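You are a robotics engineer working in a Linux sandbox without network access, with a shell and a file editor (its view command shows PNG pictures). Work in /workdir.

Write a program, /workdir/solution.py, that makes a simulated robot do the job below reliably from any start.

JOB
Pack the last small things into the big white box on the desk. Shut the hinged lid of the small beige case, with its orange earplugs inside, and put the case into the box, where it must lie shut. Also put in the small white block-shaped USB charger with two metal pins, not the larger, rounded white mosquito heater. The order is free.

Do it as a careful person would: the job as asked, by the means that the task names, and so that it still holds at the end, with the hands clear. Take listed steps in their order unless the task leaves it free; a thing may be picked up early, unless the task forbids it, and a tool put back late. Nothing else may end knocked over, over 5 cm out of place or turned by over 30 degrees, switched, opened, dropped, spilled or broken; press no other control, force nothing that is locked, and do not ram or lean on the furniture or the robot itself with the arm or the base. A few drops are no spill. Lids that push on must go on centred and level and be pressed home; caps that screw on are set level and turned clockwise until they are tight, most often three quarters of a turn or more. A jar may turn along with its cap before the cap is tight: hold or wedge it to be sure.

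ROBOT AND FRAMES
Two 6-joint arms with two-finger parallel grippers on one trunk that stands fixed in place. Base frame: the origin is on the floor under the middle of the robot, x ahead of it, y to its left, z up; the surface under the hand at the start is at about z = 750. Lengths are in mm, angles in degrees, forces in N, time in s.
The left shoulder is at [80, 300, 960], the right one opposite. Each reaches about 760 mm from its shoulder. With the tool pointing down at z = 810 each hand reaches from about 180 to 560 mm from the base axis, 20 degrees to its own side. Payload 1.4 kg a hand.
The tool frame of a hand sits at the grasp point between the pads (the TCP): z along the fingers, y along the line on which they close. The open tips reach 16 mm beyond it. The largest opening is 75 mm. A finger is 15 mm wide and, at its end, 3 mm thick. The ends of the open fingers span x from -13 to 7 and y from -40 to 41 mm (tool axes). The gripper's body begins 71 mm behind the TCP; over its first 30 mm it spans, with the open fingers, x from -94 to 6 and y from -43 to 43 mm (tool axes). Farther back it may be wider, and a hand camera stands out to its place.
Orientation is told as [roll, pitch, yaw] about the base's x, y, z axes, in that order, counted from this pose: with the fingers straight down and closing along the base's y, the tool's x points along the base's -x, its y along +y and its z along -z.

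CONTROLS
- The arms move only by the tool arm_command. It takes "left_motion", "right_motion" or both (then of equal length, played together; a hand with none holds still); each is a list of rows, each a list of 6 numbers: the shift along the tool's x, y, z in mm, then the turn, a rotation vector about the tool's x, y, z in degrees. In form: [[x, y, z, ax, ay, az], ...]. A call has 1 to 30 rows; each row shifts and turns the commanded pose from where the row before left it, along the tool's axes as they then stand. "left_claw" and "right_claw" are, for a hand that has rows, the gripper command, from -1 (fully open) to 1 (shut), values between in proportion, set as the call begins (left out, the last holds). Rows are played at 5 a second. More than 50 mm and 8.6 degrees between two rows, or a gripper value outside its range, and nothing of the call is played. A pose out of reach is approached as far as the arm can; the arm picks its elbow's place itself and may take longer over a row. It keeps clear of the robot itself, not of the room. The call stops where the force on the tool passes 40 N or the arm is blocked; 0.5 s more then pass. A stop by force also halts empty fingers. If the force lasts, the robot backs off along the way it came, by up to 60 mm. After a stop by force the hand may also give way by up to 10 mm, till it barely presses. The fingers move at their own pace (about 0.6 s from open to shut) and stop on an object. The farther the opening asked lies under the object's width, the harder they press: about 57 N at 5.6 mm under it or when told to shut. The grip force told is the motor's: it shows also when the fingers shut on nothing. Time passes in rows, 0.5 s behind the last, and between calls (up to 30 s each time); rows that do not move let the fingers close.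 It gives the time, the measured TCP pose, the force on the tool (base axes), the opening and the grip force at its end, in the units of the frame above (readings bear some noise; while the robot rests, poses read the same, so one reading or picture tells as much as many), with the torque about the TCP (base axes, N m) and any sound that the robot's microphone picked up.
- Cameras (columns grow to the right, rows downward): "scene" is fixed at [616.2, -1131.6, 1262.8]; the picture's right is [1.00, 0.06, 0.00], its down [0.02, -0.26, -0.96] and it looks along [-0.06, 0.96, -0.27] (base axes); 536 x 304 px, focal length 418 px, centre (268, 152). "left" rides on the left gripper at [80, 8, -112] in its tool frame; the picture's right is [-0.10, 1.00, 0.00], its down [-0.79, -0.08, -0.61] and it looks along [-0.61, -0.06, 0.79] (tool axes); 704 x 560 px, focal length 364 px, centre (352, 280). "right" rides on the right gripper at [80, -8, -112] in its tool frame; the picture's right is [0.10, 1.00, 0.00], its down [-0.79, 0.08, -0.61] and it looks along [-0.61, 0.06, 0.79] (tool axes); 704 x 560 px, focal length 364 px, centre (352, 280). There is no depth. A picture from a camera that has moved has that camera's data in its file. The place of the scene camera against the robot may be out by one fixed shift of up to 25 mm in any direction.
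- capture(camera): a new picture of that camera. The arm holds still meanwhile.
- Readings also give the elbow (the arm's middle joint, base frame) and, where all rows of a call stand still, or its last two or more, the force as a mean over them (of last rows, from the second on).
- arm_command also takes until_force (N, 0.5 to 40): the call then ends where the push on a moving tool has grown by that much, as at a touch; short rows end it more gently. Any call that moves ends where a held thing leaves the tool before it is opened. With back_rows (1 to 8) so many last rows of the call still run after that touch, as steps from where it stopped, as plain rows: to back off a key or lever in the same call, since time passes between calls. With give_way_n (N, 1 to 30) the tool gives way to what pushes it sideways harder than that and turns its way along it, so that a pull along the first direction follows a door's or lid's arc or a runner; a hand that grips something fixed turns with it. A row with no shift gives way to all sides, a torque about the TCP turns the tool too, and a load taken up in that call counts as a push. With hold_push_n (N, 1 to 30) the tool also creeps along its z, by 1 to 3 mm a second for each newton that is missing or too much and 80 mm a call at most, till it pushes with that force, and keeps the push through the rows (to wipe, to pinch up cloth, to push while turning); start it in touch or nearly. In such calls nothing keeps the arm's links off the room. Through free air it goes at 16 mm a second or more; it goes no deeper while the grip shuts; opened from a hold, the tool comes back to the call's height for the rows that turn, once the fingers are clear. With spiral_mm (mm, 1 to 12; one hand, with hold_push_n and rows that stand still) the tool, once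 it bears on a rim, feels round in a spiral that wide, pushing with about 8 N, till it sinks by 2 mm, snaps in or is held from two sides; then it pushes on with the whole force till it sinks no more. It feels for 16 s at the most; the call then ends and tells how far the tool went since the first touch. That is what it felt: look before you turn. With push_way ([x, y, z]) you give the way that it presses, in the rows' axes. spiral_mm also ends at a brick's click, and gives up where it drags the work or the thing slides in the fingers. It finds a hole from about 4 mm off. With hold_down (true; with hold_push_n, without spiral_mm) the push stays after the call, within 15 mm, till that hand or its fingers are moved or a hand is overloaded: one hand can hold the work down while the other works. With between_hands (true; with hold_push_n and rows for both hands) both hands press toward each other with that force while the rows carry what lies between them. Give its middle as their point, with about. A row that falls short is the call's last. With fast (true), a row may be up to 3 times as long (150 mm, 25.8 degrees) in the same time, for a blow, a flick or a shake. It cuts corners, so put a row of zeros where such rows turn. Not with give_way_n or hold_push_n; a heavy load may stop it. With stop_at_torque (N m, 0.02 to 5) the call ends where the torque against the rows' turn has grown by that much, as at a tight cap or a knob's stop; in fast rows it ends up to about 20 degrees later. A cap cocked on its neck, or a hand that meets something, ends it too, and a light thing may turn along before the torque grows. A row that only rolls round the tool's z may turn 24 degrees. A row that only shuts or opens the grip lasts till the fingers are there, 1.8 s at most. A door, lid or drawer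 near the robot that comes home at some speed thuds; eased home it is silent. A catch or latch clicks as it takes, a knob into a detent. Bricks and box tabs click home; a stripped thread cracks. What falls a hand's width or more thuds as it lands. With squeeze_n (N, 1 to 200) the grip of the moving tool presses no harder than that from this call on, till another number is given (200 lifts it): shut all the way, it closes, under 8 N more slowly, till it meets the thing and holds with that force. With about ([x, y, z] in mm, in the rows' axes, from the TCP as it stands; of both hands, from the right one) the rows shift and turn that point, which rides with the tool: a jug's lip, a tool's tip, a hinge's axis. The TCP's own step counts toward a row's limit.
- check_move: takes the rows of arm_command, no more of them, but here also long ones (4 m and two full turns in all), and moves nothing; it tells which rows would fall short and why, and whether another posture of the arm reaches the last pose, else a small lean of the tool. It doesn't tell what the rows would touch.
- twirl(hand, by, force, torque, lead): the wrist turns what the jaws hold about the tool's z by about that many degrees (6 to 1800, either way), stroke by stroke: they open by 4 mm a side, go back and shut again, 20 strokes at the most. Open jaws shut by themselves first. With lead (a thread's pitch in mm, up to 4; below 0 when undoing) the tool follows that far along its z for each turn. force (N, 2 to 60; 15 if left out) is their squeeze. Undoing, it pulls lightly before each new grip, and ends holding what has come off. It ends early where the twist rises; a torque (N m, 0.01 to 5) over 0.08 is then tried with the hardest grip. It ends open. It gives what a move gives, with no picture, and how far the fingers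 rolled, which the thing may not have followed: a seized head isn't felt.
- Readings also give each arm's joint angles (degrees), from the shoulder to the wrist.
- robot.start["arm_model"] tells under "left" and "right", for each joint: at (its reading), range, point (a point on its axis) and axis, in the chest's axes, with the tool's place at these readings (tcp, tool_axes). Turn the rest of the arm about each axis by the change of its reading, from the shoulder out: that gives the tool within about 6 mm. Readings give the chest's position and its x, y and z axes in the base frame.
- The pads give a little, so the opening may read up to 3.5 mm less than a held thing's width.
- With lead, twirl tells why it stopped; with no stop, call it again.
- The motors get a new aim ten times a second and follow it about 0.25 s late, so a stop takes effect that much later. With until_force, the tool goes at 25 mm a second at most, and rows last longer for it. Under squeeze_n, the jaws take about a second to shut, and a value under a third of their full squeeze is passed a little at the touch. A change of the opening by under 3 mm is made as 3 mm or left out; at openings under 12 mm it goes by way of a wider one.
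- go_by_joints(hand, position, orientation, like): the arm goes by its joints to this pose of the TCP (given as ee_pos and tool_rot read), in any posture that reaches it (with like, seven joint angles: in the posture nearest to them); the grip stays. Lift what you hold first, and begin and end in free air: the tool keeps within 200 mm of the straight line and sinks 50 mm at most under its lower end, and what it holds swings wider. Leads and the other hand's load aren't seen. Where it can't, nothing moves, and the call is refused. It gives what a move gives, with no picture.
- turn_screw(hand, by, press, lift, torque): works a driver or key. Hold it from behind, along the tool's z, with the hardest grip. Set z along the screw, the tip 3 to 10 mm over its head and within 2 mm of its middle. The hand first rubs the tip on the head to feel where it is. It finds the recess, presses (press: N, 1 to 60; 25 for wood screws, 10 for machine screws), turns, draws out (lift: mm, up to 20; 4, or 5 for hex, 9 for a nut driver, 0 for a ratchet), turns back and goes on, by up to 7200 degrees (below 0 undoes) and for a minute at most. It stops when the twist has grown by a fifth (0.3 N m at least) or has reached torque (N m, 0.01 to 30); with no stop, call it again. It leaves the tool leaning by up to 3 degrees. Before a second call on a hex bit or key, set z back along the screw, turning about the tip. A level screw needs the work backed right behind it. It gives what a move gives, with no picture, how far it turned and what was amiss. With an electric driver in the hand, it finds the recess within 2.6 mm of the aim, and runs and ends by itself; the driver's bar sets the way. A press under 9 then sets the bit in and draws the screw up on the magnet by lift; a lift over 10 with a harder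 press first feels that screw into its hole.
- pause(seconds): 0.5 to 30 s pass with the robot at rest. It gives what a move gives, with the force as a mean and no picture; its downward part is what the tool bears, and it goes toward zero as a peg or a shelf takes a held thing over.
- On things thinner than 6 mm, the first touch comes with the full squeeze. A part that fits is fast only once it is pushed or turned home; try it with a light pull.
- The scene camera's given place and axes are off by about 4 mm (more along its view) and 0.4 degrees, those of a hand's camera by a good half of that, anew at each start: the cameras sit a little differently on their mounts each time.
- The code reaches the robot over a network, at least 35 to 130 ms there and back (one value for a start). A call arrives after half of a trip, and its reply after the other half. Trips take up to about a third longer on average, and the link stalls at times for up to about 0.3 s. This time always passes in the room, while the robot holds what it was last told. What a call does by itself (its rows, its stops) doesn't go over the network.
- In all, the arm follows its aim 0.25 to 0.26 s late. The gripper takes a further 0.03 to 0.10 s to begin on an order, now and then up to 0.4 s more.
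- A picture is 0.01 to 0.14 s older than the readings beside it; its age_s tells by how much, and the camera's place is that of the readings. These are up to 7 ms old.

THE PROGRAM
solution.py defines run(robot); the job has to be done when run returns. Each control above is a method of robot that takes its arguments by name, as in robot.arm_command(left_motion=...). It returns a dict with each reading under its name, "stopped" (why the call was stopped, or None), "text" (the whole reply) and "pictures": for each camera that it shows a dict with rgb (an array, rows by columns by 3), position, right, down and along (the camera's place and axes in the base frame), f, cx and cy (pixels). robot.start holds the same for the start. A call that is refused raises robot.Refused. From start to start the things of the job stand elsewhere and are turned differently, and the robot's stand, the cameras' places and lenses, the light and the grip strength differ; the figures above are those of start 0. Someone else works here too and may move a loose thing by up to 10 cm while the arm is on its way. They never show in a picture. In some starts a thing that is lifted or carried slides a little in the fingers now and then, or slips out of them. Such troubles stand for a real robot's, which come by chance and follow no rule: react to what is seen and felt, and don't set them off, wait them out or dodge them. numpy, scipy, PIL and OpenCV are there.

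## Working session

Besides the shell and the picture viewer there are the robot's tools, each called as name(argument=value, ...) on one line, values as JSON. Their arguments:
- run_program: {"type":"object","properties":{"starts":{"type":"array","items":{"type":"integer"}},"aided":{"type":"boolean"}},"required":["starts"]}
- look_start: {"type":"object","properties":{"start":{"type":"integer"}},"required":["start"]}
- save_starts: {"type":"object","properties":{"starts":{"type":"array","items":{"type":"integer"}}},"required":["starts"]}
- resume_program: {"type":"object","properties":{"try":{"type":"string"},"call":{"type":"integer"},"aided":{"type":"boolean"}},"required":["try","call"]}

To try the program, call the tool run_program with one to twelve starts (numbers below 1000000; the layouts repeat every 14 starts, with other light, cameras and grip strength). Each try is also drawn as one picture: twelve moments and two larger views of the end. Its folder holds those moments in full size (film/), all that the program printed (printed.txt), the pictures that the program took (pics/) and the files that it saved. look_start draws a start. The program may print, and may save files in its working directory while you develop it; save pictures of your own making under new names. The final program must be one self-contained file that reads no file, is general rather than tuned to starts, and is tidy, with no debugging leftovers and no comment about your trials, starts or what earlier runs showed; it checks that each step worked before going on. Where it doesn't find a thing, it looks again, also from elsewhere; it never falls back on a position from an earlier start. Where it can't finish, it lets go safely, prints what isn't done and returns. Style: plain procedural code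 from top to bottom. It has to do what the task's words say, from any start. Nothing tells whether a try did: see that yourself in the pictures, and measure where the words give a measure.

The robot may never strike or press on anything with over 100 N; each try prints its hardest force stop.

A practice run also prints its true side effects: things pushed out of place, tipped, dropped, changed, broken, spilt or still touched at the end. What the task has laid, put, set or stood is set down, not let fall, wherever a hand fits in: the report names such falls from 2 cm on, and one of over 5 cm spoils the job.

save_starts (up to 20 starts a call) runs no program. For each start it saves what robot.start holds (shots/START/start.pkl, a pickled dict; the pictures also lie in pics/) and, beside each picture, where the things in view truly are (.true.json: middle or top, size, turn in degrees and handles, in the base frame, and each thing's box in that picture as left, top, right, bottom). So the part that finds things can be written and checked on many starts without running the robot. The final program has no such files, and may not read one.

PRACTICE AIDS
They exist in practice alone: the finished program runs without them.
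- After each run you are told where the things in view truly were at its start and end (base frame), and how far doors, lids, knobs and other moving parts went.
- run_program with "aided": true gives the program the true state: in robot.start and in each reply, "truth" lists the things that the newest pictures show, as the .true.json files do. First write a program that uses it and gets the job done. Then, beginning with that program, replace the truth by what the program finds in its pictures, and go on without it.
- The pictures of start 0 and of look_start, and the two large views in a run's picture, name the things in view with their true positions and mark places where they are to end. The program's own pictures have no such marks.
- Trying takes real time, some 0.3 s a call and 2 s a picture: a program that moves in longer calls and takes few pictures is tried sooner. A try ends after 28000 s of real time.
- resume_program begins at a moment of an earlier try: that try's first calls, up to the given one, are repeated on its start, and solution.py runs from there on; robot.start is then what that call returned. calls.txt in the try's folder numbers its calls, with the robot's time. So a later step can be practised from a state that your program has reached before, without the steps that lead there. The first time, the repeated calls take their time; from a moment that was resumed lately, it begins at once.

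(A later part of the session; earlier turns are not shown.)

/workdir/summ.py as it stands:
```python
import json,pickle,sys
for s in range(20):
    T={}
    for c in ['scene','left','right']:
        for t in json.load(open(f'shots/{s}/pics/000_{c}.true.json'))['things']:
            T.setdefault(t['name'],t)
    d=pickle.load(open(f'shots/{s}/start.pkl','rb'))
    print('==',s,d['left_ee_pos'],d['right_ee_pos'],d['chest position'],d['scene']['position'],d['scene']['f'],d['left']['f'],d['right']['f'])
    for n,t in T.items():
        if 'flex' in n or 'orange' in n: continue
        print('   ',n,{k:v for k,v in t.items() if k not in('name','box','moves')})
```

View /workdir/m_scene.png

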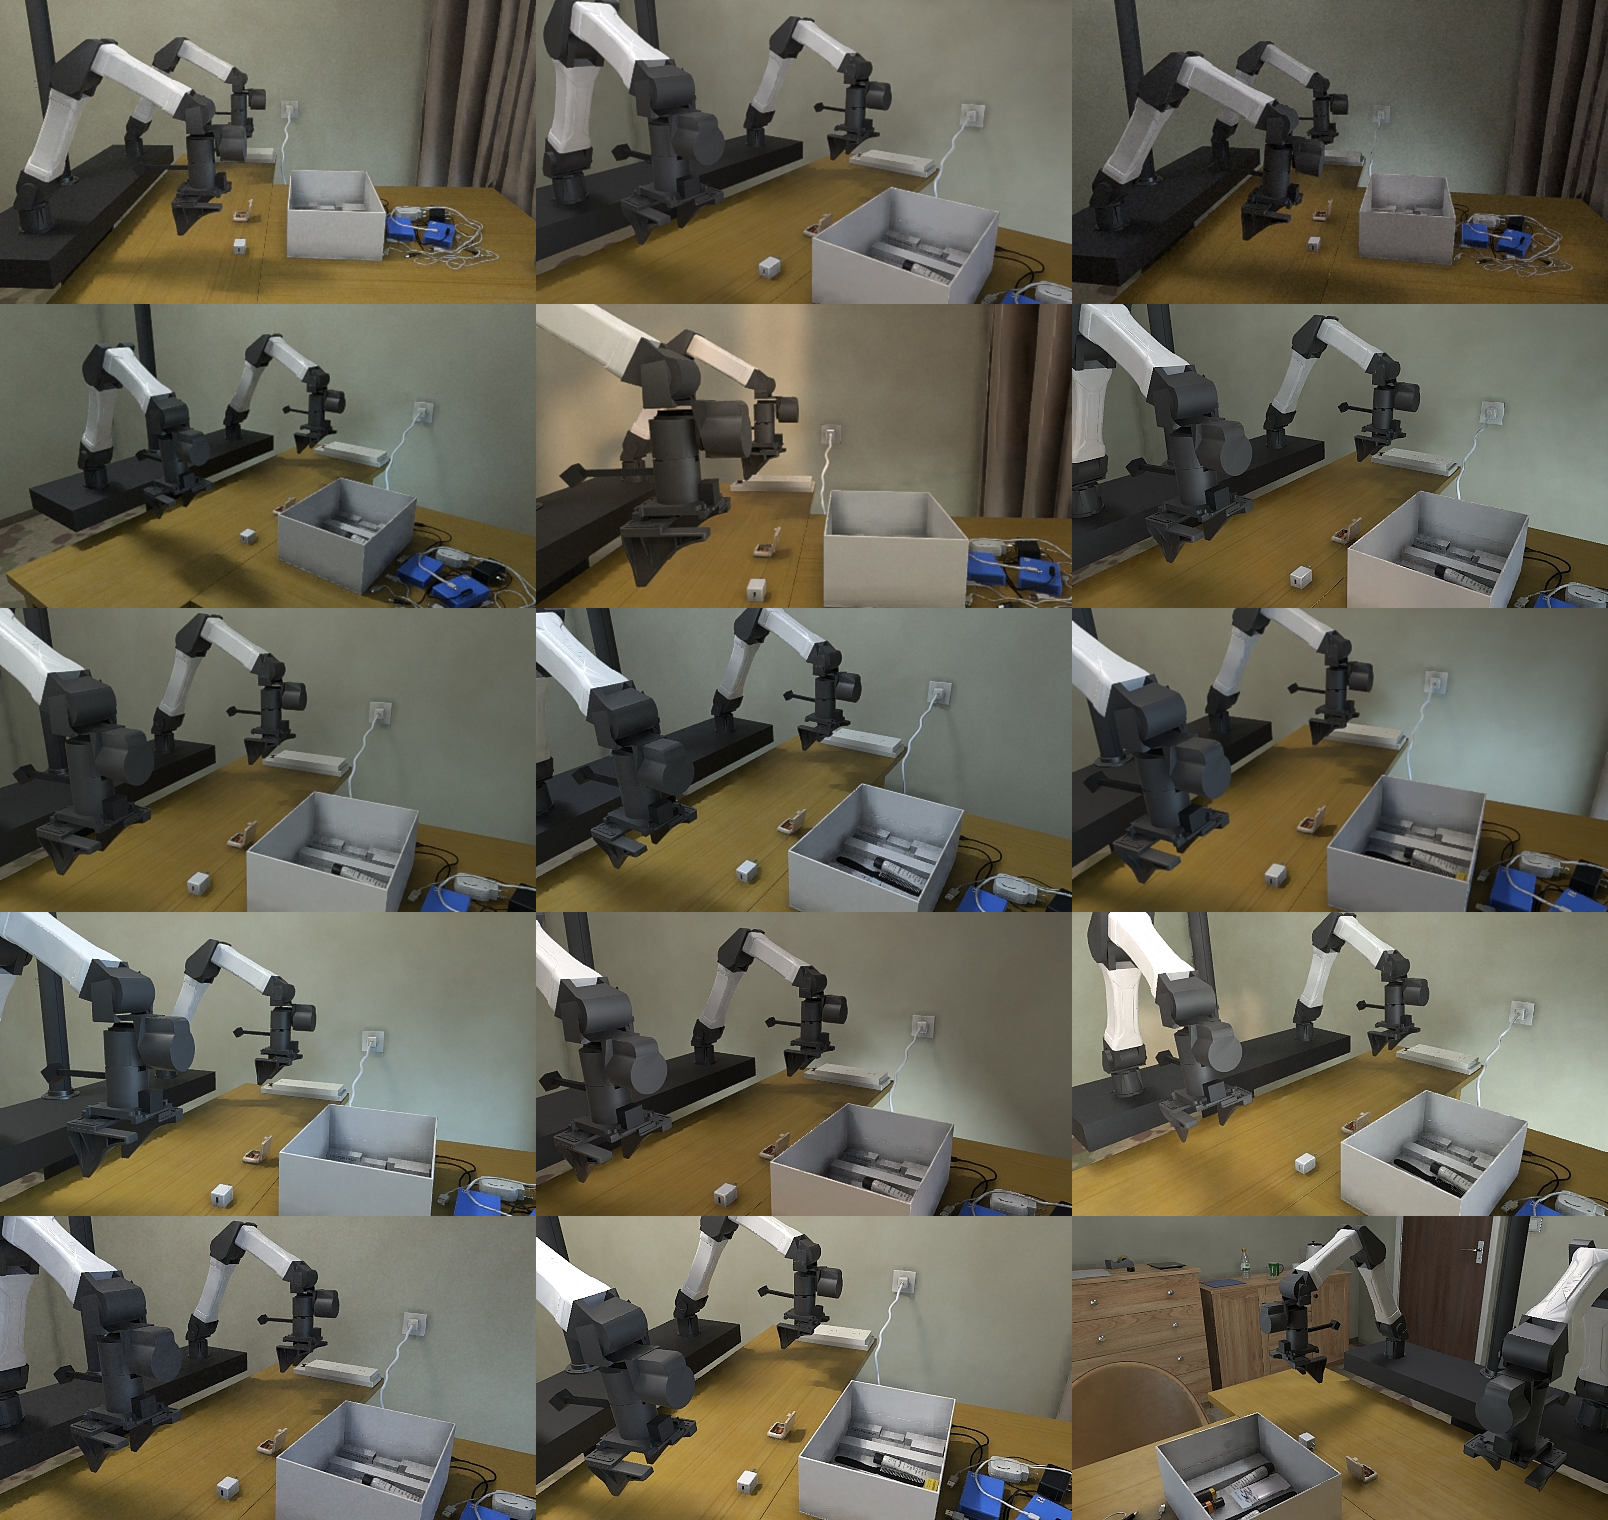

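```bash
cd /workdir; sed -i "s/d\['scene'\]/d['pictures']['scene']/g; s/d\['left'\]/d['pictures']['left']/g; s/d\['right'\]/d['pictures']['right']/g" summ.py; python3 summ.py
```

```text
== 0 [397.5, 297.9, 886.1] [397.6, -300.4, 884.5] [-0.2, -0.0, 960.0] [  616.2 -1131.6  1262.8] 417.6 363.9 363.9
    earplug case lid {'centre': [508.0, 0.0, 785.0], 'axis': [0.0, 1.0, 0.0], 'pivot': [501.0, 0.0, 765.0], 'now': 100.0, 'shut_open': [0.0, 115.0]}
    beige earplug case {'centre': [480.0, 0.0, 757.0], 'size': [52.0, 40.0, 15.0], 'yaw': -90.0, 'tilt': 0, 'foot_top_z': [750.0, 765.0]}
    big white box {'centre': [736.0, -63.0, 812.0], 'size': [303.0, 228.0, 125.0], 'yaw': -91.0, 'tilt': 0, 'foot_top_z': [750.0, 875.0]}
    white usb charger {'centre': [500.0, -180.0, 763.0], 'size': [26.0, 28.0, 52.0], 'yaw': -89.0, 'tilt': 90, 'foot_top_z': [750.0, 776.0]}
    white carton of cotton pads {'centre': [668.0, 72.0, 762.0], 'size': [26.0, 75.0, 19.0], 'yaw': -91.0, 'tilt': 0, 'foot_top_z': [753.0, 772.0]}
    flat white carton of floss {'centre': [733.0, 71.0, 758.0], 'size': [26.0, 53.0, 10.0], 'yaw': -91.0, 'tilt': 0, 'foot_top_z': [753.0, 763.0]}
== 1 [398.2, 297.0, 885.5] [397.4, -299.7, 884.4] [0.0, 0.1, 959.8] [ 964.6 -643.1 1174.2] 386.6 363.9 363.9
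    earplug case lid {'centre': [508.0, 50.0, 785.0], 'axis': [0.0, 1.0, 0.0], 'pivot': [501.0, 50.0, 765.0], 'now': 100.0, 'shut_open': [0.0, 115.0]}
    beige earplug case {'centre': [480.0, 50.0, 757.0], 'size': [52.0, 40.0, 15.0], 'yaw': -90.0, 'tilt': 0, 'foot_top_z': [750.0, 765.0]}
    big white box {'centre': [736.0, -13.0, 812.0], 'size': [303.0, 228.0, 125.0], 'yaw': -91.0, 'tilt': 0, 'foot_top_z': [750.0, 875.0]}
    white usb charger {'centre': [500.0, -130.0, 763.0], 'size': [26.0, 28.0, 52.0], 'yaw': -89.0, 'tilt': 90, 'foot_top_z': [750.0, 776.0]}
    white carton of cotton pads {'centre': [668.0, 122.0, 762.0], 'size': [26.0, 75.0, 19.0], 'yaw': -91.0, 'tilt': 0, 'foot_top_z': [753.0, 772.0]}
    flat white carton of floss {'centre': [733.0, 121.0, 758.0], 'size': [26.0, 53.0, 10.0], 'yaw': -91.0, 'tilt': 0, 'foot_top_z': [753.0, 763.0]}
    slim white toothbrush carton {'centre': [739.0, 53.0, 762.0], 'size': [30.0, 216.0, 19.0], 'yaw': -91.0, 'tilt': 0, 'foot_top_z': [753.0, 772.0]}
    cap of the shampoo tube {'centre': [722.0, 21.0, 767.0], 'size': [23.0, 23.0, 17.0], 'yaw': -92.0, 'tilt': 83, 'foot_top_z': [754.0, 779.0]}
== 2 [397.0, 302.9, 885.4] [398.3, -302.8, 884.0] [-0.0, -0.1, 960.1] [  703.1 -1094.1  1268. ] 417.6 363.9 363.9
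    earplug case lid {'centre': [508.0, 50.0, 785.0], 'axis': [0.0, 1.0, 0.0], 'pivot': [501.0, 50.0, 765.0], 'now': 100.0, 'shut_open': [0.0, 115.0]}
    beige earplug case {'centre': [480.0, 50.0, 757.0], 'size': [52.0, 40.0, 15.0], 'yaw': -90.0, 'tilt': 0, 'foot_top_z': [750.0, 765.0]}
    big white box {'centre': [736.0, -13.0, 812.0], 'size': [303.0, 228.0, 125.0], 'yaw': -91.0, 'tilt': 0, 'foot_top_z': [750.0, 875.0]}
    white usb charger {'centre': [500.0, -130.0, 763.0], 'size': [26.0, 28.0, 52.0], 'yaw': -89.0, 'tilt': 90, 'foot_top_z': [750.0, 776.0]}
    white carton of cotton pads {'centre': [668.0, 122.0, 762.0], 'size': [26.0, 75.0, 19.0], 'yaw': -91.0, 'tilt': 0, 'foot_top_z': [753.0, 772.0]}
    flat white carton of floss {'centre': [733.0, 121.0, 758.0], 'size': [26.0, 53.0, 10.0], 'yaw': -91.0, 'tilt': 0, 'foot_top_z': [753.0, 763.0]}
== 3 [397.8, 301.3, 885.5] [396.2, -302.3, 884.5] [0.1, -0.0, 960.1] [1159.2 -901.2 1317.5] 417.6 363.9 363.9
    earplug case lid {'centre': [508.0, 50.0, 785.0], 'axis': [0.0, 1.0, 0.0], 'pivot': [501.0, 50.0, 765.0], 'now': 100.0, 'shut_open': [0.0, 115.0]}
    beige earplug case {'centre': [480.0, 50.0, 757.0], 'size': [52.0, 40.0, 15.0], 'yaw': -90.0, 'tilt': 0, 'foot_top_z': [750.0, 765.0]}
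    big white box {'centre': [736.0, -13.0, 812.0], 'size': [303.0, 228.0, 125.0], 'yaw': -91.0, 'tilt': 0, 'foot_top_z': [750.0, 875.0]}
    white usb charger {'centre': [500.0, -130.0, 763.0], 'size': [26.0, 28.0, 52.0], 'yaw': -89.0, 'tilt': 90, 'foot_top_z': [750.0, 776.0]}
    white carton of cotton pads {'centre': [668.0, 122.0, 762.0], 'size': [26.0, 75.0, 19.0], 'yaw': -91.0, 'tilt': 0, 'foot_top_z': [753.0, 772.0]}
    flat white carton of floss {'centre': [733.0, 121.0, 758.0], 'size': [26.0, 53.0, 10.0], 'yaw': -91.0, 'tilt': 0, 'foot_top_z': [753.0, 763.0]}
    slim white toothbrush carton {'centre': [739.0, 53.0, 762.0], 'size': [30.0, 216.0, 19.0], 'yaw': -91.0, 'tilt': 0, 'foot_top_z': [753.0, 772.0]}
    cap of the shampoo tube {'centre': [722.0, 21.0, 767.0], 'size': [23.0, 23.0, 17.0], 'yaw': -92.0, 'tilt': 83, 'foot_top_z': [754.0, 779.0]}
== 4 [397.7, 297.4, 885.2] [396.5, -299.4, 884.1] [0.1, 0.0, 960.0] [ 617.3 -782.  1092.4] 399.4 363.9 363.9
    earplug case lid {'centre': [508.0, 50.0, 785.0], 'axis': [0.0, 1.0, 0.0], 'pivot': [501.0, 50.0, 765.0], 'now': 100.0, 'shut_open': [0.0, 115.0]}
    beige earplug case {'centre': [480.0, 50.0, 757.0], 'size': [52.0, 40.0, 15.0], 'yaw': -90.0, 'tilt': 0, 'foot_top_z': [750.0, 765.0]}
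    big white box {'centre': [736.0, -13.0, 812.0], 'size': [303.0, 228.0, 125.0], 'yaw': -91.0, 'tilt': 0, 'foot_top_z': [750.0, 875.0]}
    white usb charger {'centre': [500.0, -130.0, 763.0], 'size': [26.0, 28.0, 52.0], 'yaw': -89.0, 'tilt': 90, 'foot_top_z': [750.0, 776.0]}
    white carton of cotton pads {'centre': [668.0, 122.0, 762.0], 'size': [26.0, 75.0, 19.0], 'yaw': -91.0, 'tilt': 0, 'foot_top_z': [753.0, 772.0]}
== 5 [399.2, 302.7, 885.0] [395.5, -299.6, 884.5] [0.0, 0.0, 960.1] [ 923.1 -660.5 1195.7] 390.8 363.9 363.9
    earplug case lid {'centre': [508.0, 50.0, 785.0], 'axis': [0.0, 1.0, 0.0], 'pivot': [501.0, 50.0, 765.0], 'now': 100.0, 'shut_open': [0.0, 115.0]}
    beige earplug case {'centre': [480.0, 50.0, 757.0], 'size': [52.0, 40.0, 15.0], 'yaw': -90.0, 'tilt': 0, 'foot_top_z': [750.0, 765.0]}
    big white box {'centre': [736.0, -13.0, 812.0], 'size': [303.0, 228.0, 125.0], 'yaw': -91.0, 'tilt': 0, 'foot_top_z': [750.0, 875.0]}
    white usb charger {'centre': [500.0, -130.0, 763.0], 'size': [26.0, 28.0, 52.0], 'yaw': -89.0, 'tilt': 90, 'foot_top_z': [750.0, 776.0]}
    white carton of cotton pads {'centre': [668.0, 122.0, 762.0], 'size': [26.0, 75.0, 19.0], 'yaw': -91.0, 'tilt': 0, 'foot_top_z': [753.0, 772.0]}
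    flat white carton of floss {'centre': [733.0, 121.0, 758.0], 'size': [26.0, 53.0, 10.0], 'yaw': -91.0, 'tilt': 0, 'foot_top_z': [753.0, 763.0]}
    slim white toothbrush carton {'centre': [739.0, 53.0, 762.0], 'size': [30.0, 216.0, 19.0], 'yaw': -91.0, 'tilt': 0, 'foot_top_z': [753.0, 772.0]}
    cap of the shampoo tube {'centre': [722.0, 21.0, 767.0], 'size': [23.0, 23.0, 17.0], 'yaw': -92.0, 'tilt': 83, 'foot_top_z': [754.0, 779.0]}
== 6 [396.4, 297.0, 885.5] [397.9, -299.4, 884.5] [0.0, -0.1, 960.0] [ 916.6 -664.5 1199.8] 403.3 363.9 363.9
    earplug case lid {'centre': [508.0, 50.0, 785.0], 'axis': [0.0, 1.0, 0.0], 'pivot': [501.0, 50.0, 765.0], 'now': 100.0, 'shut_open': [0.0, 115.0]}
    beige earplug case {'centre': [480.0, 50.0, 757.0], 'size': [52.0, 40.0, 15.0], 'yaw': -90.0, 'tilt': 0, 'foot_top_z': [750.0, 765.0]}
    big white box {'centre': [736.0, -13.0, 812.0], 'size': [303.0, 228.0, 125.0], 'yaw': -91.0, 'tilt': 0, 'foot_top_z': [750.0, 875.0]}
    white usb charger {'centre': [500.0, -130.0, 763.0], 'size': [26.0, 28.0, 52.0], 'yaw': -89.0, 'tilt': 90, 'foot_top_z': [750.0, 776.0]}
    white carton of cotton pads {'centre': [668.0, 122.0, 762.0], 'size': [26.0, 75.0, 19.0], 'yaw': -91.0, 'tilt': 0, 'foot_top_z': [753.0, 772.0]}
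    flat white carton of floss {'centre': [733.0, 121.0, 758.0], 'size': [26.0, 53.0, 10.0], 'yaw': -91.0, 'tilt': 0, 'foot_top_z': [753.0, 763.0]}
    slim white toothbrush carton {'centre': [739.0, 53.0, 762.0], 'size': [30.0, 216.0, 19.0], 'yaw': -91.0, 'tilt': 0, 'foot_top_z': [753.0, 772.0]}
    cap of the shampoo tube {'centre': [722.0, 21.0, 767.0], 'size': [23.0, 23.0, 17.0], 'yaw': -92.0, 'tilt': 83, 'foot_top_z': [754.0, 779.0]}
== 7 [398.2, 297.9, 884.8] [396.9, -299.9, 884.3] [0.1, -0.1, 960.1] [ 949.  -616.5 1270.5] 386.0 363.9 363.9
    earplug case lid {'centre': [508.0, 50.0, 785.0], 'axis': [0.0, 1.0, 0.0], 'pivot': [501.0, 50.0, 765.0], 'now': 100.0, 'shut_open': [0.0, 115.0]}
    beige earplug case {'centre': [480.0, 50.0, 757.0], 'size': [52.0, 40.0, 15.0], 'yaw': -90.0, 'tilt': 0, 'foot_top_z': [750.0, 765.0]}
    big white box {'centre': [736.0, -13.0, 812.0], 'size': [303.0, 228.0, 125.0], 'yaw': -91.0, 'tilt': 0, 'foot_top_z': [750.0, 875.0]}
    white usb charger {'centre': [500.0, -130.0, 763.0], 'size': [26.0, 28.0, 52.0], 'yaw': -89.0, 'tilt': 90, 'foot_top_z': [750.0, 776.0]}
    white carton of cotton pads {'centre': [668.0, 122.0, 762.0], 'size': [26.0, 75.0, 19.0], 'yaw': -91.0, 'tilt': 0, 'foot_top_z': [753.0, 772.0]}
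    flat white carton of floss {'centre': [733.0, 121.0, 758.0], 'size': [26.0, 53.0, 10.0], 'yaw': -91.0, 'tilt': 0, 'foot_top_z': [753.0, 763.0]}
    pale pouch with a shower cap {'centre': [686.0, -49.0, 759.0], 'corners': [[742.0, -80.0, 760.0], [744.0, -22.0, 758.0], [630.0, -19.0, 759.0], [628.0, -77.0, 760.0]], 'top_z': 766.0}
    slim white toothbrush carton {'centre': [739.0, 53.0, 762.0], 'size': [30.0, 216.0, 19.0], 'yaw': -91.0, 'tilt': 0, 'foot_top_z': [753.0, 772.0]}
    cap of the shampoo tube {'centre': [722.0, 21.0, 767.0], 'size': [23.0, 23.0, 17.0], 'yaw': -92.0, 'tilt': 83, 'foot_top_z': [754.0, 779.0]}
== 8 [398.0, 301.1, 885.5] [397.4, -299.5, 884.5] [0.1, 0.2, 960.2] [ 841.5 -674.3 1269.8] 408.5 363.9 363.9
    earplug case lid {'centre': [508.0, 50.0, 785.0], 'axis': [0.0, 1.0, 0.0], 'pivot': [501.0, 50.0, 765.0], 'now': 100.0, 'shut_open': [0.0, 115.0]}
    beige earplug case {'centre': [480.0, 50.0, 757.0], 'size': [52.0, 40.0, 15.0], 'yaw': -90.0, 'tilt': 0, 'foot_top_z': [750.0, 765.0]}
    big white box {'centre': [736.0, -13.0, 812.0], 'size': [303.0, 228.0, 125.0], 'yaw': -91.0, 'tilt': 0, 'foot_top_z': [750.0, 875.0]}
    white usb charger {'centre': [500.0, -130.0, 763.0], 'size': [26.0, 28.0, 52.0], 'yaw': -89.0, 'tilt': 90, 'foot_top_z': [750.0, 776.0]}
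    white carton of cotton pads {'centre': [668.0, 122.0, 762.0], 'size': [26.0, 75.0, 19.0], 'yaw': -91.0, 'tilt': 0, 'foot_top_z': [753.0, 772.0]}
    flat white carton of floss {'centre': [733.0, 121.0, 758.0], 'size': [26.0, 53.0, 10.0], 'yaw': -91.0, 'tilt': 0, 'foot_top_z': [753.0, 763.0]}
    slim white toothbrush carton {'centre': [739.0, 53.0, 762.0], 'size': [30.0, 216.0, 19.0], 'yaw': -91.0, 'tilt': 0, 'foot_top_z': [753.0, 772.0]}
    cap of the shampoo tube {'centre': [722.0, 21.0, 767.0], 'size': [23.0, 23.0, 17.0], 'yaw': -92.0, 'tilt': 83, 'foot_top_z': [754.0, 779.0]}
== 9 [398.3, 303.2, 885.1] [397.6, -299.9, 884.3] [0.0, -0.0, 960.0] [ 838.9 -720.9 1120.1] 400.1 363.9 363.9
    earplug case lid {'centre': [508.0, 50.0, 785.0], 'axis': [0.0, 1.0, 0.0], 'pivot': [501.0, 50.0, 765.0], 'now': 100.0, 'shut_open': [0.0, 115.0]}
    beige earplug case {'centre': [480.0, 50.0, 757.0], 'size': [52.0, 40.0, 15.0], 'yaw': -90.0, 'tilt': 0, 'foot_top_z': [750.0, 765.0]}
    big white box {'centre': [736.0, -13.0, 812.0], 'size': [303.0, 228.0, 125.0], 'yaw': -91.0, 'tilt': 0, 'foot_top_z': [750.0, 875.0]}
    white usb charger {'centre': [500.0, -130.0, 763.0], 'size': [26.0, 28.0, 52.0], 'yaw': -89.0, 'tilt': 90, 'foot_top_z': [750.0, 776.0]}
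    white carton of cotton pads {'centre': [668.0, 122.0, 762.0], 'size': [26.0, 75.0, 19.0], 'yaw': -91.0, 'tilt': 0, 'foot_top_z': [753.0, 772.0]}
    flat white carton of floss {'centre': [733.0, 121.0, 758.0], 'size': [26.0, 53.0, 10.0], 'yaw': -91.0, 'tilt': 0, 'foot_top_z': [753.0, 763.0]}
    slim white toothbrush carton {'centre': [739.0, 53.0, 762.0], 'size': [30.0, 216.0, 19.0], 'yaw': -91.0, 'tilt': 0, 'foot_top_z': [753.0, 772.0]}
== 10 [398.6, 301.7, 885.7] [397.7, -299.5, 884.7] [0.0, 0.0, 960.0] [ 944.9 -652.8 1179.7] 400.4 363.9 363.9
    earplug case lid {'centre': [508.0, 50.0, 785.0], 'axis': [0.0, 1.0, 0.0], 'pivot': [501.0, 50.0, 765.0], 'now': 100.0, 'shut_open': [0.0, 115.0]}
    beige earplug case {'centre': [480.0, 50.0, 757.0], 'size': [52.0, 40.0, 15.0], 'yaw': -90.0, 'tilt': 0, 'foot_top_z': [750.0, 765.0]}
    big white box {'centre': [736.0, -13.0, 812.0], 'size': [303.0, 228.0, 125.0], 'yaw': -91.0, 'tilt': 0, 'foot_top_z': [750.0, 875.0]}
    white usb charger {'centre': [500.0, -130.0, 763.0], 'size': [26.0, 28.0, 52.0], 'yaw': -89.0, 'tilt': 90, 'foot_top_z': [750.0, 776.0]}
    white carton of cotton pads {'centre': [668.0, 122.0, 762.0], 'size': [26.0, 75.0, 19.0], 'yaw': -91.0, 'tilt': 0, 'foot_top_z': [753.0, 772.0]}
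    flat white carton of floss {'centre': [733.0, 121.0, 758.0], 'size': [26.0, 53.0, 10.0], 'yaw': -91.0, 'tilt': 0, 'foot_top_z': [753.0, 763.0]}
    slim white toothbrush carton {'centre': [739.0, 53.0, 762.0], 'size': [30.0, 216.0, 19.0], 'yaw': -91.0, 'tilt': 0, 'foot_top_z': [753.0, 772.0]}
    cap of the shampoo tube {'centre': [722.0, 21.0, 767.0], 'size': [23.0, 23.0, 17.0], 'yaw': -92.0, 'tilt': 83, 'foot_top_z': [754.0, 779.0]}
== 11 [393.7, 299.6, 890.8] [394.0, -300.4, 884.6] [-0.1, -0.0, 960.0] [ 986.  -612.  1220.5] 373.3 363.9 363.9
    earplug case lid {'centre': [508.0, 50.0, 785.0], 'axis': [0.0, 1.0, 0.0], 'pivot': [501.0, 50.0, 765.0], 'now': 100.0, 'shut_open': [0.0, 115.0]}
    beige earplug case {'centre': [480.0, 50.0, 757.0], 'size': [52.0, 40.0, 15.0], 'yaw': -90.0, 'tilt': 0, 'foot_top_z': [750.0, 765.0]}
    big white box {'centre': [736.0, -13.0, 812.0], 'size': [303.0, 228.0, 125.0], 'yaw': -91.0, 'tilt': 0, 'foot_top_z': [750.0, 875.0]}
    white usb charger {'centre': [500.0, -130.0, 763.0], 'size': [26.0, 28.0, 52.0], 'yaw': -89.0, 'tilt': 90, 'foot_top_z': [750.0, 776.0]}
    white carton of cotton pads {'centre': [668.0, 122.0, 762.0], 'size': [26.0, 75.0, 19.0], 'yaw': -91.0, 'tilt': 0, 'foot_top_z': [753.0, 772.0]}
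    flat white carton of floss {'centre': [733.0, 121.0, 758.0], 'size': [26.0, 53.0, 10.0], 'yaw': -91.0, 'tilt': 0, 'foot_top_z': [753.0, 763.0]}
    slim white toothbrush carton {'centre': [739.0, 53.0, 762.0], 'size': [30.0, 216.0, 19.0], 'yaw': -91.0, 'tilt': 0, 'foot_top_z': [753.0, 772.0]}
    cap of the shampoo tube {'centre': [722.0, 21.0, 767.0], 'size': [23.0, 23.0, 17.0], 'yaw': -92.0, 'tilt': 83, 'foot_top_z': [754.0, 779.0]}
== 12 [396.2, 297.7, 885.7] [396.4, -299.7, 884.0] [0.2, -0.0, 959.9] [ 910.5 -670.2 1192.5] 395.5 363.9 363.9
    earplug case lid {'centre': [508.0, 50.0, 785.0], 'axis': [0.0, 1.0, 0.0], 'pivot': [501.0, 50.0, 765.0], 'now': 100.0, 'shut_open': [0.0, 115.0]}
    beige earplug case {'centre': [480.0, 50.0, 757.0], 'size': [52.0, 40.0, 15.0], 'yaw': -90.0, 'tilt': 0, 'foot_top_z': [750.0, 765.0]}
    big white box {'centre': [736.0, -13.0, 812.0], 'size': [303.0, 228.0, 125.0], 'yaw': -91.0, 'tilt': 0, 'foot_top_z': [750.0, 875.0]}
    white usb charger {'centre': [500.0, -130.0, 763.0], 'size': [26.0, 28.0, 52.0], 'yaw': -89.0, 'tilt': 90, 'foot_top_z': [750.0, 776.0]}
    white carton of cotton pads {'centre': [668.0, 122.0, 762.0], 'size': [26.0, 75.0, 19.0], 'yaw': -91.0, 'tilt': 0, 'foot_top_z': [753.0, 772.0]}
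    flat white carton of floss {'centre': [733.0, 121.0, 758.0], 'size': [26.0, 53.0, 10.0], 'yaw': -91.0, 'tilt': 0, 'foot_top_z': [753.0, 763.0]}
    slim white toothbrush carton {'centre': [739.0, 53.0, 762.0], 'size': [30.0, 216.0, 19.0], 'yaw': -91.0, 'tilt': 0, 'foot_top_z': [753.0, 772.0]}
    cap of the shampoo tube {'centre': [722.0, 21.0, 767.0], 'size': [23.0, 23.0, 17.0], 'yaw': -92.0, 'tilt': 83, 'foot_top_z': [754.0, 779.0]}
== 13 [399.7, 302.9, 886.2] [393.6, -300.3, 884.8] [-0.1, -0.1, 960.0] [ 836.6 -664.6 1296.6] 407.1 363.9 363.9
    earplug case lid {'centre': [508.0, 50.0, 785.0], 'axis': [0.0, 1.0, 0.0], 'pivot': [501.0, 50.0, 765.0], 'now': 100.0, 'shut_open': [0.0, 115.0]}
    beige earplug case {'centre': [480.0, 50.0, 757.0], 'size': [52.0, 40.0, 15.0], 'yaw': -90.0, 'tilt': 0, 'foot_top_z': [750.0, 765.0]}
    big white box {'centre': [736.0, -13.0, 812.0], 'size': [303.0, 228.0, 125.0], 'yaw': -91.0, 'tilt': 0, 'foot_top_z': [750.0, 875.0]}
    white usb charger {'centre': [500.0, -130.0, 763.0], 'size': [26.0, 28.0, 52.0], 'yaw': -89.0, 'tilt': 90, 'foot_top_z': [750.0, 776.0]}
    white carton of cotton pads {'centre': [668.0, 122.0, 762.0], 'size': [26.0, 75.0, 19.0], 'yaw': -91.0, 'tilt': 0, 'foot_top_z': [753.0, 772.0]}
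    flat white carton of floss {'centre': [733.0, 121.0, 758.0], 'size': [26.0, 53.0, 10.0], 'yaw': -91.0, 'tilt': 0, 'foot_top_z': [753.0, 763.0]}
    pale pouch with a shower cap {'centre': [686.0, -49.0, 759.0], 'corners': [[742.0, -80.0, 760.0], [744.0, -22.0, 758.0], [630.0, -19.0, 759.0], [628.0, -77.0, 760.0]], 'top_z': 766.0}
    slim white toothbrush carton {'centre': [739.0, 53.0, 762.0], 'size': [30.0, 216.0, 19.0], 'yaw': -91.0, 'tilt': 0, 'foot_top_z': [753.0, 772.0]}
    cap of the shampoo tube {'centre': [722.0, 21.0, 767.0], 'size': [23.0, 23.0, 17.0], 'yaw': -92.0, 'tilt': 83, 'foot_top_z': [754.0, 779.0]}
== 14 [397.1, 300.4, 885.7] [397.5, -299.7, 884.7] [-0.0, 0.0, 960.2] [1040.2  561.2 1309. ] 417.6 363.9 363.9
    earplug case lid {'centre': [508.0, 0.0, 785.0], 'axis': [0.0, 1.0, 0.0], 'pivot': [501.0, 0.0, 765.0], 'now': 100.0, 'shut_open': [0.0, 115.0]}
    beige earplug case {'centre': [480.0, 0.0, 757.0], 'size': [52.0, 40.0, 15.0], 'yaw': -90.0, 'tilt': 0, 'foot_top_z': [750.0, 765.0]}
    big white box {'centre': [736.0, -63.0, 812.0], 'size': [303.0, 228.0, 125.0], 'yaw': -91.0, 'tilt': 0, 'foot_top_z': [750.0, 875.0]}
    white usb charger {'centre': [500.0, -180.0, 763.0], 'size': [26.0, 28.0, 52.0], 'yaw': -89.0, 'tilt': 90, 'foot_top_z': [750.0, 776.0]}
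    cap of the body lotion tube {'centre': [637.0, -145.0, 767.0], 'size': [23.0, 23.0, 17.0], 'yaw': -91.0, 'tilt': 83, 'foot_top_z': [754.0, 779.0]}
    white tube of body lotion {'centre': [690.0, -145.0, 760.0], 'size': [32.0, 22.0, 105.0], 'yaw': -91.0, 'tilt': 83, 'foot_top_z': [742.0, 778.0]}
    pale pouch with a shower cap {'centre': [686.0, -99.0, 759.0], 'corners': [[742.0, -130.0, 760.0], [744.0, -72.0, 758.0], [630.0, -69.0, 759.0], [628.0, -127.0, 760.0]], 'top_z': 766.0}
    broad white shoe cloth carton {'centre': [735.0, -186.0, 762.0], 'size': [48.0, 216.0, 19.0], 'yaw': -91.0, 'tilt': 0, 'foot_top_z': [753.0, 772.0]}
    black comb {'centre': [726.0, -52.0, 755.0], 'size': [24.0, 188.0, 4.0], 'yaw': -95.0, 'tilt': 0, 'foot_top_z': [753.0, 757.0]}
    cap of the hair oil bottle {'centre': [776.0, -110.0, 765.0], 'size': [20.0, 20.0, 18.0], 'yaw': -92.0, 'tilt': 90, 'foot_top_z': [755.0, 775.0]}
    cap of the shampoo tube {'centre': [722.0, -29.0, 767.0], 'size': [23.0, 23.0, 17.0], 'yaw': -92.0, 'tilt': 83, 'foot_top_z': [754.0, 779.0]}
    brown bottle of toner {'centre': [801.0, -146.0, 765.0], 'size': [24.0, 24.0, 66.0], 'yaw': 89.0, 'tilt': 90, 'foot_top_z': [753.0, 777.0]}
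== 15 [398.1, 297.3, 885.5] [397.3, -299.8, 884.2] [0.1, -0.1, 959.9] [ 523.3 -759.4 1211.2] 395.3 363.9 363.9
    earplug case lid {'centre': [508.0, 50.0, 785.0], 'axis': [0.0, 1.0, 0.0], 'pivot': [501.0, 50.0, 765.0], 'now': 100.0, 'shut_open': [0.0, 115.0]}
    beige earplug case {'centre': [480.0, 50.0, 757.0], 'size': [52.0, 40.0, 15.0], 'yaw': -90.0, 'tilt': 0, 'foot_top_z': [750.0, 765.0]}
    big white box {'centre': [736.0, -13.0, 812.0], 'size': [303.0, 228.0, 125.0], 'yaw': -91.0, 'tilt': 0, 'foot_top_z': [750.0, 875.0]}
    white usb charger {'centre': [500.0, -130.0, 763.0], 'size': [26.0, 28.0, 52.0], 'yaw': -89.0, 'tilt': 90, 'foot_top_z': [750.0, 776.0]}
    white carton of cotton pads {'centre': [668.0, 122.0, 762.0], 'size': [26.0, 75.0, 19.0], 'yaw': -91.0, 'tilt': 0, 'foot_top_z': [753.0, 772.0]}
    flat white carton of floss {'centre': [733.0, 121.0, 758.0], 'size': [26.0, 53.0, 10.0], 'yaw': -91.0, 'tilt': 0, 'foot_top_z': [753.0, 763.0]}
    slim white toothbrush carton {'centre': [739.0, 53.0, 762.0], 'size': [30.0, 216.0, 19.0], 'yaw': -91.0, 'tilt': 0, 'foot_top_z': [753.0, 772.0]}
== 16 [396.6, 299.9, 884.8] [398.4, -300.9, 883.6] [-0.0, -0.1, 959.9] [ 560.5  737.7 1271.6] 417.6 363.9 363.9
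    earplug case lid {'centre': [508.0, 50.0, 785.0], 'axis': [0.0, 1.0, 0.0], 'pivot': [501.0, 50.0, 765.0], 'now': 100.0, 'shut_open': [0.0, 115.0]}
    beige earplug case {'centre': [480.0, 50.0, 757.0], 'size': [52.0, 40.0, 15.0], 'yaw': -90.0, 'tilt': 0, 'foot_top_z': [750.0, 765.0]}
    big white box {'centre': [736.0, -13.0, 812.0], 'size': [303.0, 228.0, 125.0], 'yaw': -91.0, 'tilt': 0, 'foot_top_z': [750.0, 875.0]}
    white usb charger {'centre': [500.0, -130.0, 763.0], 'size': [26.0, 28.0, 52.0], 'yaw': -89.0, 'tilt': 90, 'foot_top_z': [750.0, 776.0]}
    white tube of body lotion {'centre': [690.0, -95.0, 760.0], 'size': [32.0, 22.0, 105.0], 'yaw': -91.0, 'tilt': 83, 'foot_top_z': [742.0, 778.0]}
    broad white shoe cloth carton {'centre': [735.0, -136.0, 762.0], 'size': [48.0, 216.0, 19.0], 'yaw': -91.0, 'tilt': 0, 'foot_top_z': [753.0, 772.0]}
    pale pouch with a shower cap {'centre': [686.0, -49.0, 759.0], 'corners': [[742.0, -80.0, 760.0], [744.0, -22.0, 758.0], [630.0, -19.0, 759.0], [628.0, -77.0, 760.0]], 'top_z': 766.0}
== 17 [397.6, 302.9, 885.2] [396.3, -299.4, 884.1] [0.0, 0.0, 960.0] [ 837.2  706.8 1201.7] 417.6 363.9 363.9
    earplug case lid {'centre': [508.0, 50.0, 785.0], 'axis': [0.0, 1.0, 0.0], 'pivot': [501.0, 50.0, 765.0], 'now': 100.0, 'shut_open': [0.0, 115.0]}
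    beige earplug case {'centre': [480.0, 50.0, 757.0], 'size': [52.0, 40.0, 15.0], 'yaw': -90.0, 'tilt': 0, 'foot_top_z': [750.0, 765.0]}
    big white box {'centre': [736.0, -13.0, 812.0], 'size': [303.0, 228.0, 125.0], 'yaw': -91.0, 'tilt': 0, 'foot_top_z': [750.0, 875.0]}
    white usb charger {'centre': [500.0, -130.0, 763.0], 'size': [26.0, 28.0, 52.0], 'yaw': -89.0, 'tilt': 90, 'foot_top_z': [750.0, 776.0]}
    cap of the body lotion tube {'centre': [637.0, -95.0, 767.0], 'size': [23.0, 23.0, 17.0], 'yaw': -91.0, 'tilt': 83, 'foot_top_z': [754.0, 779.0]}
    white tube of body lotion {'centre': [690.0, -95.0, 760.0], 'size': [32.0, 22.0, 105.0], 'yaw': -91.0, 'tilt': 83, 'foot_top_z': [742.0, 778.0]}
    broad white shoe cloth carton {'centre': [735.0, -136.0, 762.0], 'size': [48.0, 216.0, 19.0], 'yaw': -91.0, 'tilt': 0, 'foot_top_z': [753.0, 772.0]}
    pale pouch with a shower cap {'centre': [686.0, -49.0, 759.0], 'corners': [[742.0, -80.0, 760.0], [744.0, -22.0, 758.0], [630.0, -19.0, 759.0], [628.0, -77.0, 760.0]], 'top_z': 766.0}
== 18 [398.1, 300.6, 885.5] [396.5, -303.2, 884.2] [0.2, -0.1, 960.1] [ 181.3 -696.5 1102.3] 402.8 363.9 363.9
    earplug case lid {'centre': [508.0, 50.0, 785.0], 'axis': [0.0, 1.0, 0.0], 'pivot': [501.0, 50.0, 765.0], 'now': 100.0, 'shut_open': [0.0, 115.0]}
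    beige earplug case {'centre': [480.0, 50.0, 757.0], 'size': [52.0, 40.0, 15.0], 'yaw': -90.0, 'tilt': 0, 'foot_top_z': [750.0, 765.0]}
    big white box {'centre': [736.0, -13.0, 812.0], 'size': [303.0, 228.0, 125.0], 'yaw': -91.0, 'tilt': 0, 'foot_top_z': [750.0, 875.0]}
    white usb charger {'centre': [500.0, -130.0, 763.0], 'size': [26.0, 28.0, 52.0], 'yaw': -89.0, 'tilt': 90, 'foot_top_z': [750.0, 776.0]}
== 19 [398.6, 300.7, 885.4] [396.3, -299.6, 884.5] [0.1, -0.1, 960.0] [ 938.1  611.4 1297.3] 417.6 363.9 363.9
    earplug case lid {'centre': [508.0, 50.0, 785.0], 'axis': [0.0, 1.0, 0.0], 'pivot': [501.0, 50.0, 765.0], 'now': 100.0, 'shut_open': [0.0, 115.0]}
    beige earplug case {'centre': [480.0, 50.0, 757.0], 'size': [52.0, 40.0, 15.0], 'yaw': -90.0, 'tilt': 0, 'foot_top_z': [750.0, 765.0]}
    big white box {'centre': [736.0, -13.0, 812.0], 'size': [303.0, 228.0, 125.0], 'yaw': -91.0, 'tilt': 0, 'foot_top_z': [750.0, 875.0]}
    white usb charger {'centre': [500.0, -130.0, 763.0], 'size': [26.0, 28.0, 52.0], 'yaw': -89.0, 'tilt': 90, 'foot_top_z': [750.0, 776.0]}
    cap of the body lotion tube {'centre': [637.0, -95.0, 767.0], 'size': [23.0, 23.0, 17.0], 'yaw': -91.0, 'tilt': 83, 'foot_top_z': [754.0, 779.0]}
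    white tube of body lotion {'centre': [690.0, -95.0, 760.0], 'size': [32.0, 22.0, 105.0], 'yaw': -91.0, 'tilt': 83, 'foot_top_z': [742.0, 778.0]}
    broad white shoe cloth carton {'centre': [735.0, -136.0, 762.0], 'size': [48.0, 216.0, 19.0], 'yaw': -91.0, 'tilt': 0, 'foot_top_z': [753.0, 772.0]}
    pale pouch with a shower cap {'centre': [686.0, -49.0, 759.0], 'corners': [[742.0, -80.0, 760.0], [744.0, -22.0, 758.0], [630.0, -19.0, 759.0], [628.0, -77.0, 760.0]], 'top_z': 766.0}
    cap of the shampoo tube {'centre': [722.0, 21.0, 767.0], 'size': [23.0, 23.0, 17.0], 'yaw': -92.0, 'tilt': 83, 'foot_top_z': [754.0, 779.0]}
```

```bash
cd /workdir; cat > base.py <<'E'
import numpy as np, pickle
from scipy.spatial.transform import Rotation as Rot
R0=np.diag([-1.,1,-1])
def rpy2R(r): return Rot.from_euler('xyz',r,degrees=True).as_matrix()@R0
def R2rpy(R): return Rot.from_matrix(R@R0).as_euler('xyz',degrees=True)
def pose(r,h): return np.array(r[h+'_ee_pos'],float),rpy2R(r[h+'_tool_rot'])
def rows_to(p,R,p1,R1,step=30,ang=7):
    rv=Rot.from_matrix(R.T@R1).as_rotvec()
    n=int(max(1,np.ceil(np.linalg.norm(p1-p)/step),np.ceil(np.degrees(np.linalg.norm(rv))/ang)))
    rows=[];Rc=R
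    for i in range(n):
        rows.append([float(v) for v in list(Rc.T@(p1-p)/n)+list(np.degrees(rv/n))])
        Rc=Rc@Rot.from_rotvec(rv/n).as_matrix()
    return rows
E
cat base.py > solution.py; cat >> solution.py <<'E'
def run(robot):
    log=[]
    r=robot.start
    cmd={h:pose(r,h) for h in('left','right')}
    def go(h,p,rpy,claw=None):
        p=np.array(p,float);R=rpy2R(rpy)
        rows=rows_to(*cmd[h],p,R)
        kw={h+'_motion':rows}
        if claw is not None: kw[h+'_claw']=claw
        r=robot.arm_command(**kw)
        cmd[h]=(p,R)
        print('GO',h,p,rpy,'->',r[h+'_ee_pos'],r[h+'_tool_rot'],r[h+'_joint angles'],r['stopped'],list(r.get('pictures',{})),r['time_s'])
        c=robot.capture(camera=h)
        log.append((h,p,rpy,r,c))
        return r,c
    r,c=go('right',[420,-250,980],[0,0,20])
    print(r['text']);print(r.keys());print(c['text']);print(c.keys())
    go('right',[450,-150,980],[0,0,20])
    go('right',[480,-130,850],[0,0,0])
    go('right',[450,-20,860],[0,0,0])
    go('right',[450,-100,1000],[0,0,20])
    go('right',[600,-150,1020],[0,-20,15])
    go('right',[450,-250,1000],[0,0,0])
    go('left',[450,200,980],[0,0,-20])
    go('left',[470,50,860],[0,0,0])
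    go('left',[450,150,1000],[0,0,-20])
    go('left',[600,120,1020],[0,-20,-15])
    c=robot.capture(camera='scene')
    print(robot.check_move(left_motion=[[0,0,400,0,0,0]])['text'])
    pickle.dump(log,open('log.pkl','wb'))
E
```

```text
(no output)
```

run_program(starts=[1], aided=true)

```text
start 1: the program ran to its end; ended at 19 s after 24 calls; force stops 0; side effects: none; picture: runs/002_start1/film.png
truly, at the start (base frame, mm): earplug case lid middle [508.0, 50.0, 785.0], turned to 100.0 degrees (shut 0.0, open 115.0); beige earplug case middle [480.0, 50.0, 757.0], turned -90.0 degrees; big white box middle [736.0, -13.0, 812.0], turned -91.0 degrees; white usb charger middle [500.0, -130.0, 763.0], turned -89.0 degrees; orange earplug middle [474.0, 50.0, 759.0], turned 0.0 degrees; orange earplug middle [486.0, 50.0, 759.0], turned -179.0 degrees; white carton of cotton pads middle [668.0, 122.0, 762.0], turned -91.0 degrees; flat white carton of floss middle [733.0, 121.0, 758.0], turned -91.0 degrees; thick white supply flex middle [614.0, 612.0, 738.0]; slim white toothbrush carton middle [739.0, 53.0, 762.0], turned -91.0 degrees; cap of the shampoo tube middle [722.0, 21.0, 767.0], turned -92.0 degrees
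truly, at the end (base frame, mm): earplug case lid middle [508.0, 50.0, 785.0], turned to 100.0 degrees (shut 0.0, open 115.0); beige earplug case middle [480.0, 50.0, 757.0], turned -90.0 degrees; big white box middle [736.0, -13.0, 812.0], turned -91.0 degrees; white usb charger middle [500.0, -130.0, 763.0], turned -89.0 degrees; orange earplug middle [474.0, 50.0, 759.0], turned 0.0 degrees; orange earplug middle [486.0, 50.0, 759.0], turned -179.0 degrees; white carton of cotton pads middle [668.0, 122.0, 762.0], turned -91.0 degrees; cap of the shampoo tube middle [722.0, 21.0, 767.0], turned -92.0 degrees; flat white carton of floss middle [733.0, 121.0, 758.0], turned -91.0 degrees; slim white toothbrush carton middle [739.0, 53.0, 762.0], turned -91.0 degrees; black comb middle [726.0, -2.0, 755.0], turned -95.0 degrees; white tube of shampoo middle [779.0, 19.0, 760.0], turned -92.0 degrees; white carton of thread middle [806.0, 119.0, 762.0], turned -91.0 degrees; white carton of cotton buds middle [813.0, 85.0, 765.0], turned -91.0 degrees; cap of the hair oil bottle middle [776.0, -60.0, 765.0], turned -92.0 degrees; broad white shoe cloth carton middle [735.0, -136.0, 762.0], turned -91.0 degrees
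truly, parts that move: earplug case lid turns from 0 (shut) to 115 (open) degrees: 100 at the start, 100 to 100 on the way, 100 at the end
03, -0.02]
left_grip_width: 75.0
left_grip_force: 0.0
left_joint angles: [0.4, 26.7, 0.0, 93.2, 59.8, 89.6, -0.2]
left_elbow: [199.1, 299.0, 1196.0]
right_ee_pos: [420.9, -250.7, 981.9]
right_tool_rot: [-0.2, -0.4, 19.4]
right_wrist_force: [-8.8, -3.1, -3.6]
right_ft_torque: [0.06, -0.04, -0.05]
right_grip_width: 75.0
right_grip_force: 0.1
right_joint angles: [9.0, 31.0, 0.0, 64.5, 84.0, 90.1, -10.3]
right_elbow: [214.0, -275.0, 1186.1]
right joints allow a turn about the tool's z of: [130.0, -110.0]
chest position: [0.0, 0.1, 959.8]
chest axes: [[1.0, 0.0, 0.0], [0.0, 1.0, 0.0], [0.0, 0.0, 1.0]]
dict_keys(['stopped', 'text', 'time_s', 'left_ee_pos', 'left_tool_rot', 'left_wrist_force', 'left_ft_torque', 'left_grip_width', 'left_grip_force', 'left_joint angles', 'left_elbow', 'right_ee_pos', 'right_tool_rot', 'right_wrist_force', 'right_ft_torque', 'right_grip_width', 'right_grip_force', 'right_joint angles', 'right_elbow', "right joints allow a turn about the tool's z of", 'chest position', 'chest axes', 'truth', 'pictures'])
taken
dict_keys(['stopped', 'text', 'taken', 'truth', 'pictures'])
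GO right [ 450. -150.  980.] [0, 0, 20] -> [434.9, -201.4, 981.2] [0.0, -0.9, 20.0] [15.3, 37.6, 0.0, 54.1, 87.4, 90.0, -4.7] None [] 3.0
GO right [ 480. -130.  850.] [0, 0, 0] -> [466.6, -181.8, 854.2] [0.3, -1.1, 0.4] [14.7, 47.0, 0.0, 67.0, 64.9, 90.0, 14.3] None [] 4.9
GO right [450. -20. 860.] [0, 0, 0] -> [433.2, -72.2, 860.6] [0.5, -0.5, 0.3] [28.6, 49.9, 0.0, 60.4, 69.0, 89.8, 28.3] None [] 6.5
GO right [ 450. -100. 1000.] [0, 0, 20] -> [431.0, -129.8, 954.9] [-0.2, 0.5, 14.6] [23.7, 44.8, 0.0, 48.2, 87.6, 90.1, 9.1] None [] 8.2
GO right [ 600. -150. 1020.] [0, -20, 15] -> [520.4, -168.4, 975.6] [0.2, -14.0, 11.5] [15.9, 53.9, 0.0, 25.6, 86.5, 90.8, 4.2] None [] 9.8
GO right [ 450. -250. 1000.] [0, 0, 0] -> [365.5, -262.8, 970.8] [-2.0, 6.7, -3.1] [6.1, 24.0, 0.0, 79.1, 83.8, 90.9, 9.2] None [] 11.9
GO left [450. 200. 980.] [0, 0, -20] -> [444.9, 206.6, 973.5] [-0.2, -0.9, -18.0] [14.0, 39.9, 0.0, 51.9, 87.3, 89.8, -4.0] None [] 13.7
GO left [470.  50. 860.] [0, 0, 0] -> [471.5, 57.3, 857.7] [-0.5, -0.9, 1.1] [28.0, 65.9, 0.0, 30.9, 82.2, 90.0, 29.1] None [] 15.8
GO left [ 450.  150. 1000.] [0, 0, -20] -> [461.7, 108.1, 922.0] [-0.3, -1.3, -9.8] [24.2, 54.4, 0.0, 38.1, 86.2, 90.0, 14.4] None [] 17.4
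GO left [ 600.  120. 1020.] [0, -20, -15] -> [480.2, 106.4, 937.7] [-1.3, -6.4, -9.2] [23.5, 54.5, 0.0, 33.5, 85.4, 90.3, 14.3] None [] 18.4
every row is in reach
```

```bash
cd /workdir; ls runs/002_start1 runs/002_start1/pics runs/002_start1/film; cat runs/002_start1/calls.txt | cut -c1-200; head -5 runs/002_start1/printed.txt; cat > mont.py <<'E'
import sys
from PIL import Image, ImageDraw
out=sys.argv[1]; nc=int(sys.argv[2]); sc=float(sys.argv[3]); fs=sys.argv[4:]
ims=[Image.open(f).convert('RGB') for f in fs]
w=int(max(i.width for i in ims)*sc);h=int(max(i.height for i in ims)*sc)
W=Image.new('RGB',(w*nc,h*((len(ims)+nc-1)//nc)))
for k,(i,f) in enumerate(zip(ims,fs)):
    j=i.resize((int(i.width*sc),int(i.height*sc)),Image.LANCZOS)
    ImageDraw.Draw(j).text((3,3),'/'.join(f.split('/')[-3:]),fill=(255,255,0))
    W.paste(j,(w*(k%nc),h*(k//nc)))
W.save(out)
E
python3 mont.py m.png 3 0.8 $(ls runs/002_start1/pics/*_right.png runs/002_start1/pics/*_left.png | grep -v 000_ | head -12)
```

```text
runs/002_start1:
calls.txt
film
film.png
log.pkl
pics
printed.txt
solution.py

runs/002_start1/film:
00_0s.png
01_0s.png
02_5s.png
03_5s.png
04_12s.png
05_12s.png
06_17s.png
07_17s.png
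08_19s.png
09_19s.png
10_19s.png
11_19s.png

runs/002_start1/pics:
000_left.json
000_left.png
000_right.json
000_right.png
000_scene.json
000_scene.png
002_right.json
002_right.png
004_right.json
004_right.png
006_right.json
006_right.png
009_right.json
009_right.png
011_right.json
011_right.png
013_right.json
013_right.png
016_right.json
016_right.png
018_left.json
018_left.png
020_left.json
020_left.png
023_left.json
023_left.png
025_left.json
025_left.png
026_scene.json
026_scene.png
1 1.6 s arm_command
2 1.7 s capture
3 3.0 s arm_command
4 3.1 s capture
5 4.9 s arm_command
6 5.0 s capture
7 6.5 s arm_command
8 6.6 s capture
9 8.2 s arm_command
10 8.3 s capture
11 9.8 s arm_command
12 9.9 s capture
13 11.9 s arm_command
14 12.0 s capture
15 13.7 s arm_command
16 13.8 s capture
17 15.8 s arm_command
18 16.0 s capture
19 17.4 s arm_command
20 17.6 s capture
21 18.4 s arm_command
22 18.5 s capture
23 18.7 s capture
24 18.8 s check_move
GO right [ 420. -250.  980.] [0, 0, 20] -> [420.9, -250.7, 981.9] [-0.2, -0.4, 19.4] [9.0, 31.0, 0.0, 64.5, 84.0, 90.1, -10.3] None [] 1.6
time_s: 1.6
left_ee_pos: [398.2, 296.7, 885.5]
left_tool_rot: [-0.4, -0.3, -0.6]
left_wrist_force: [-0.7, -0.1, -0.4]
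```

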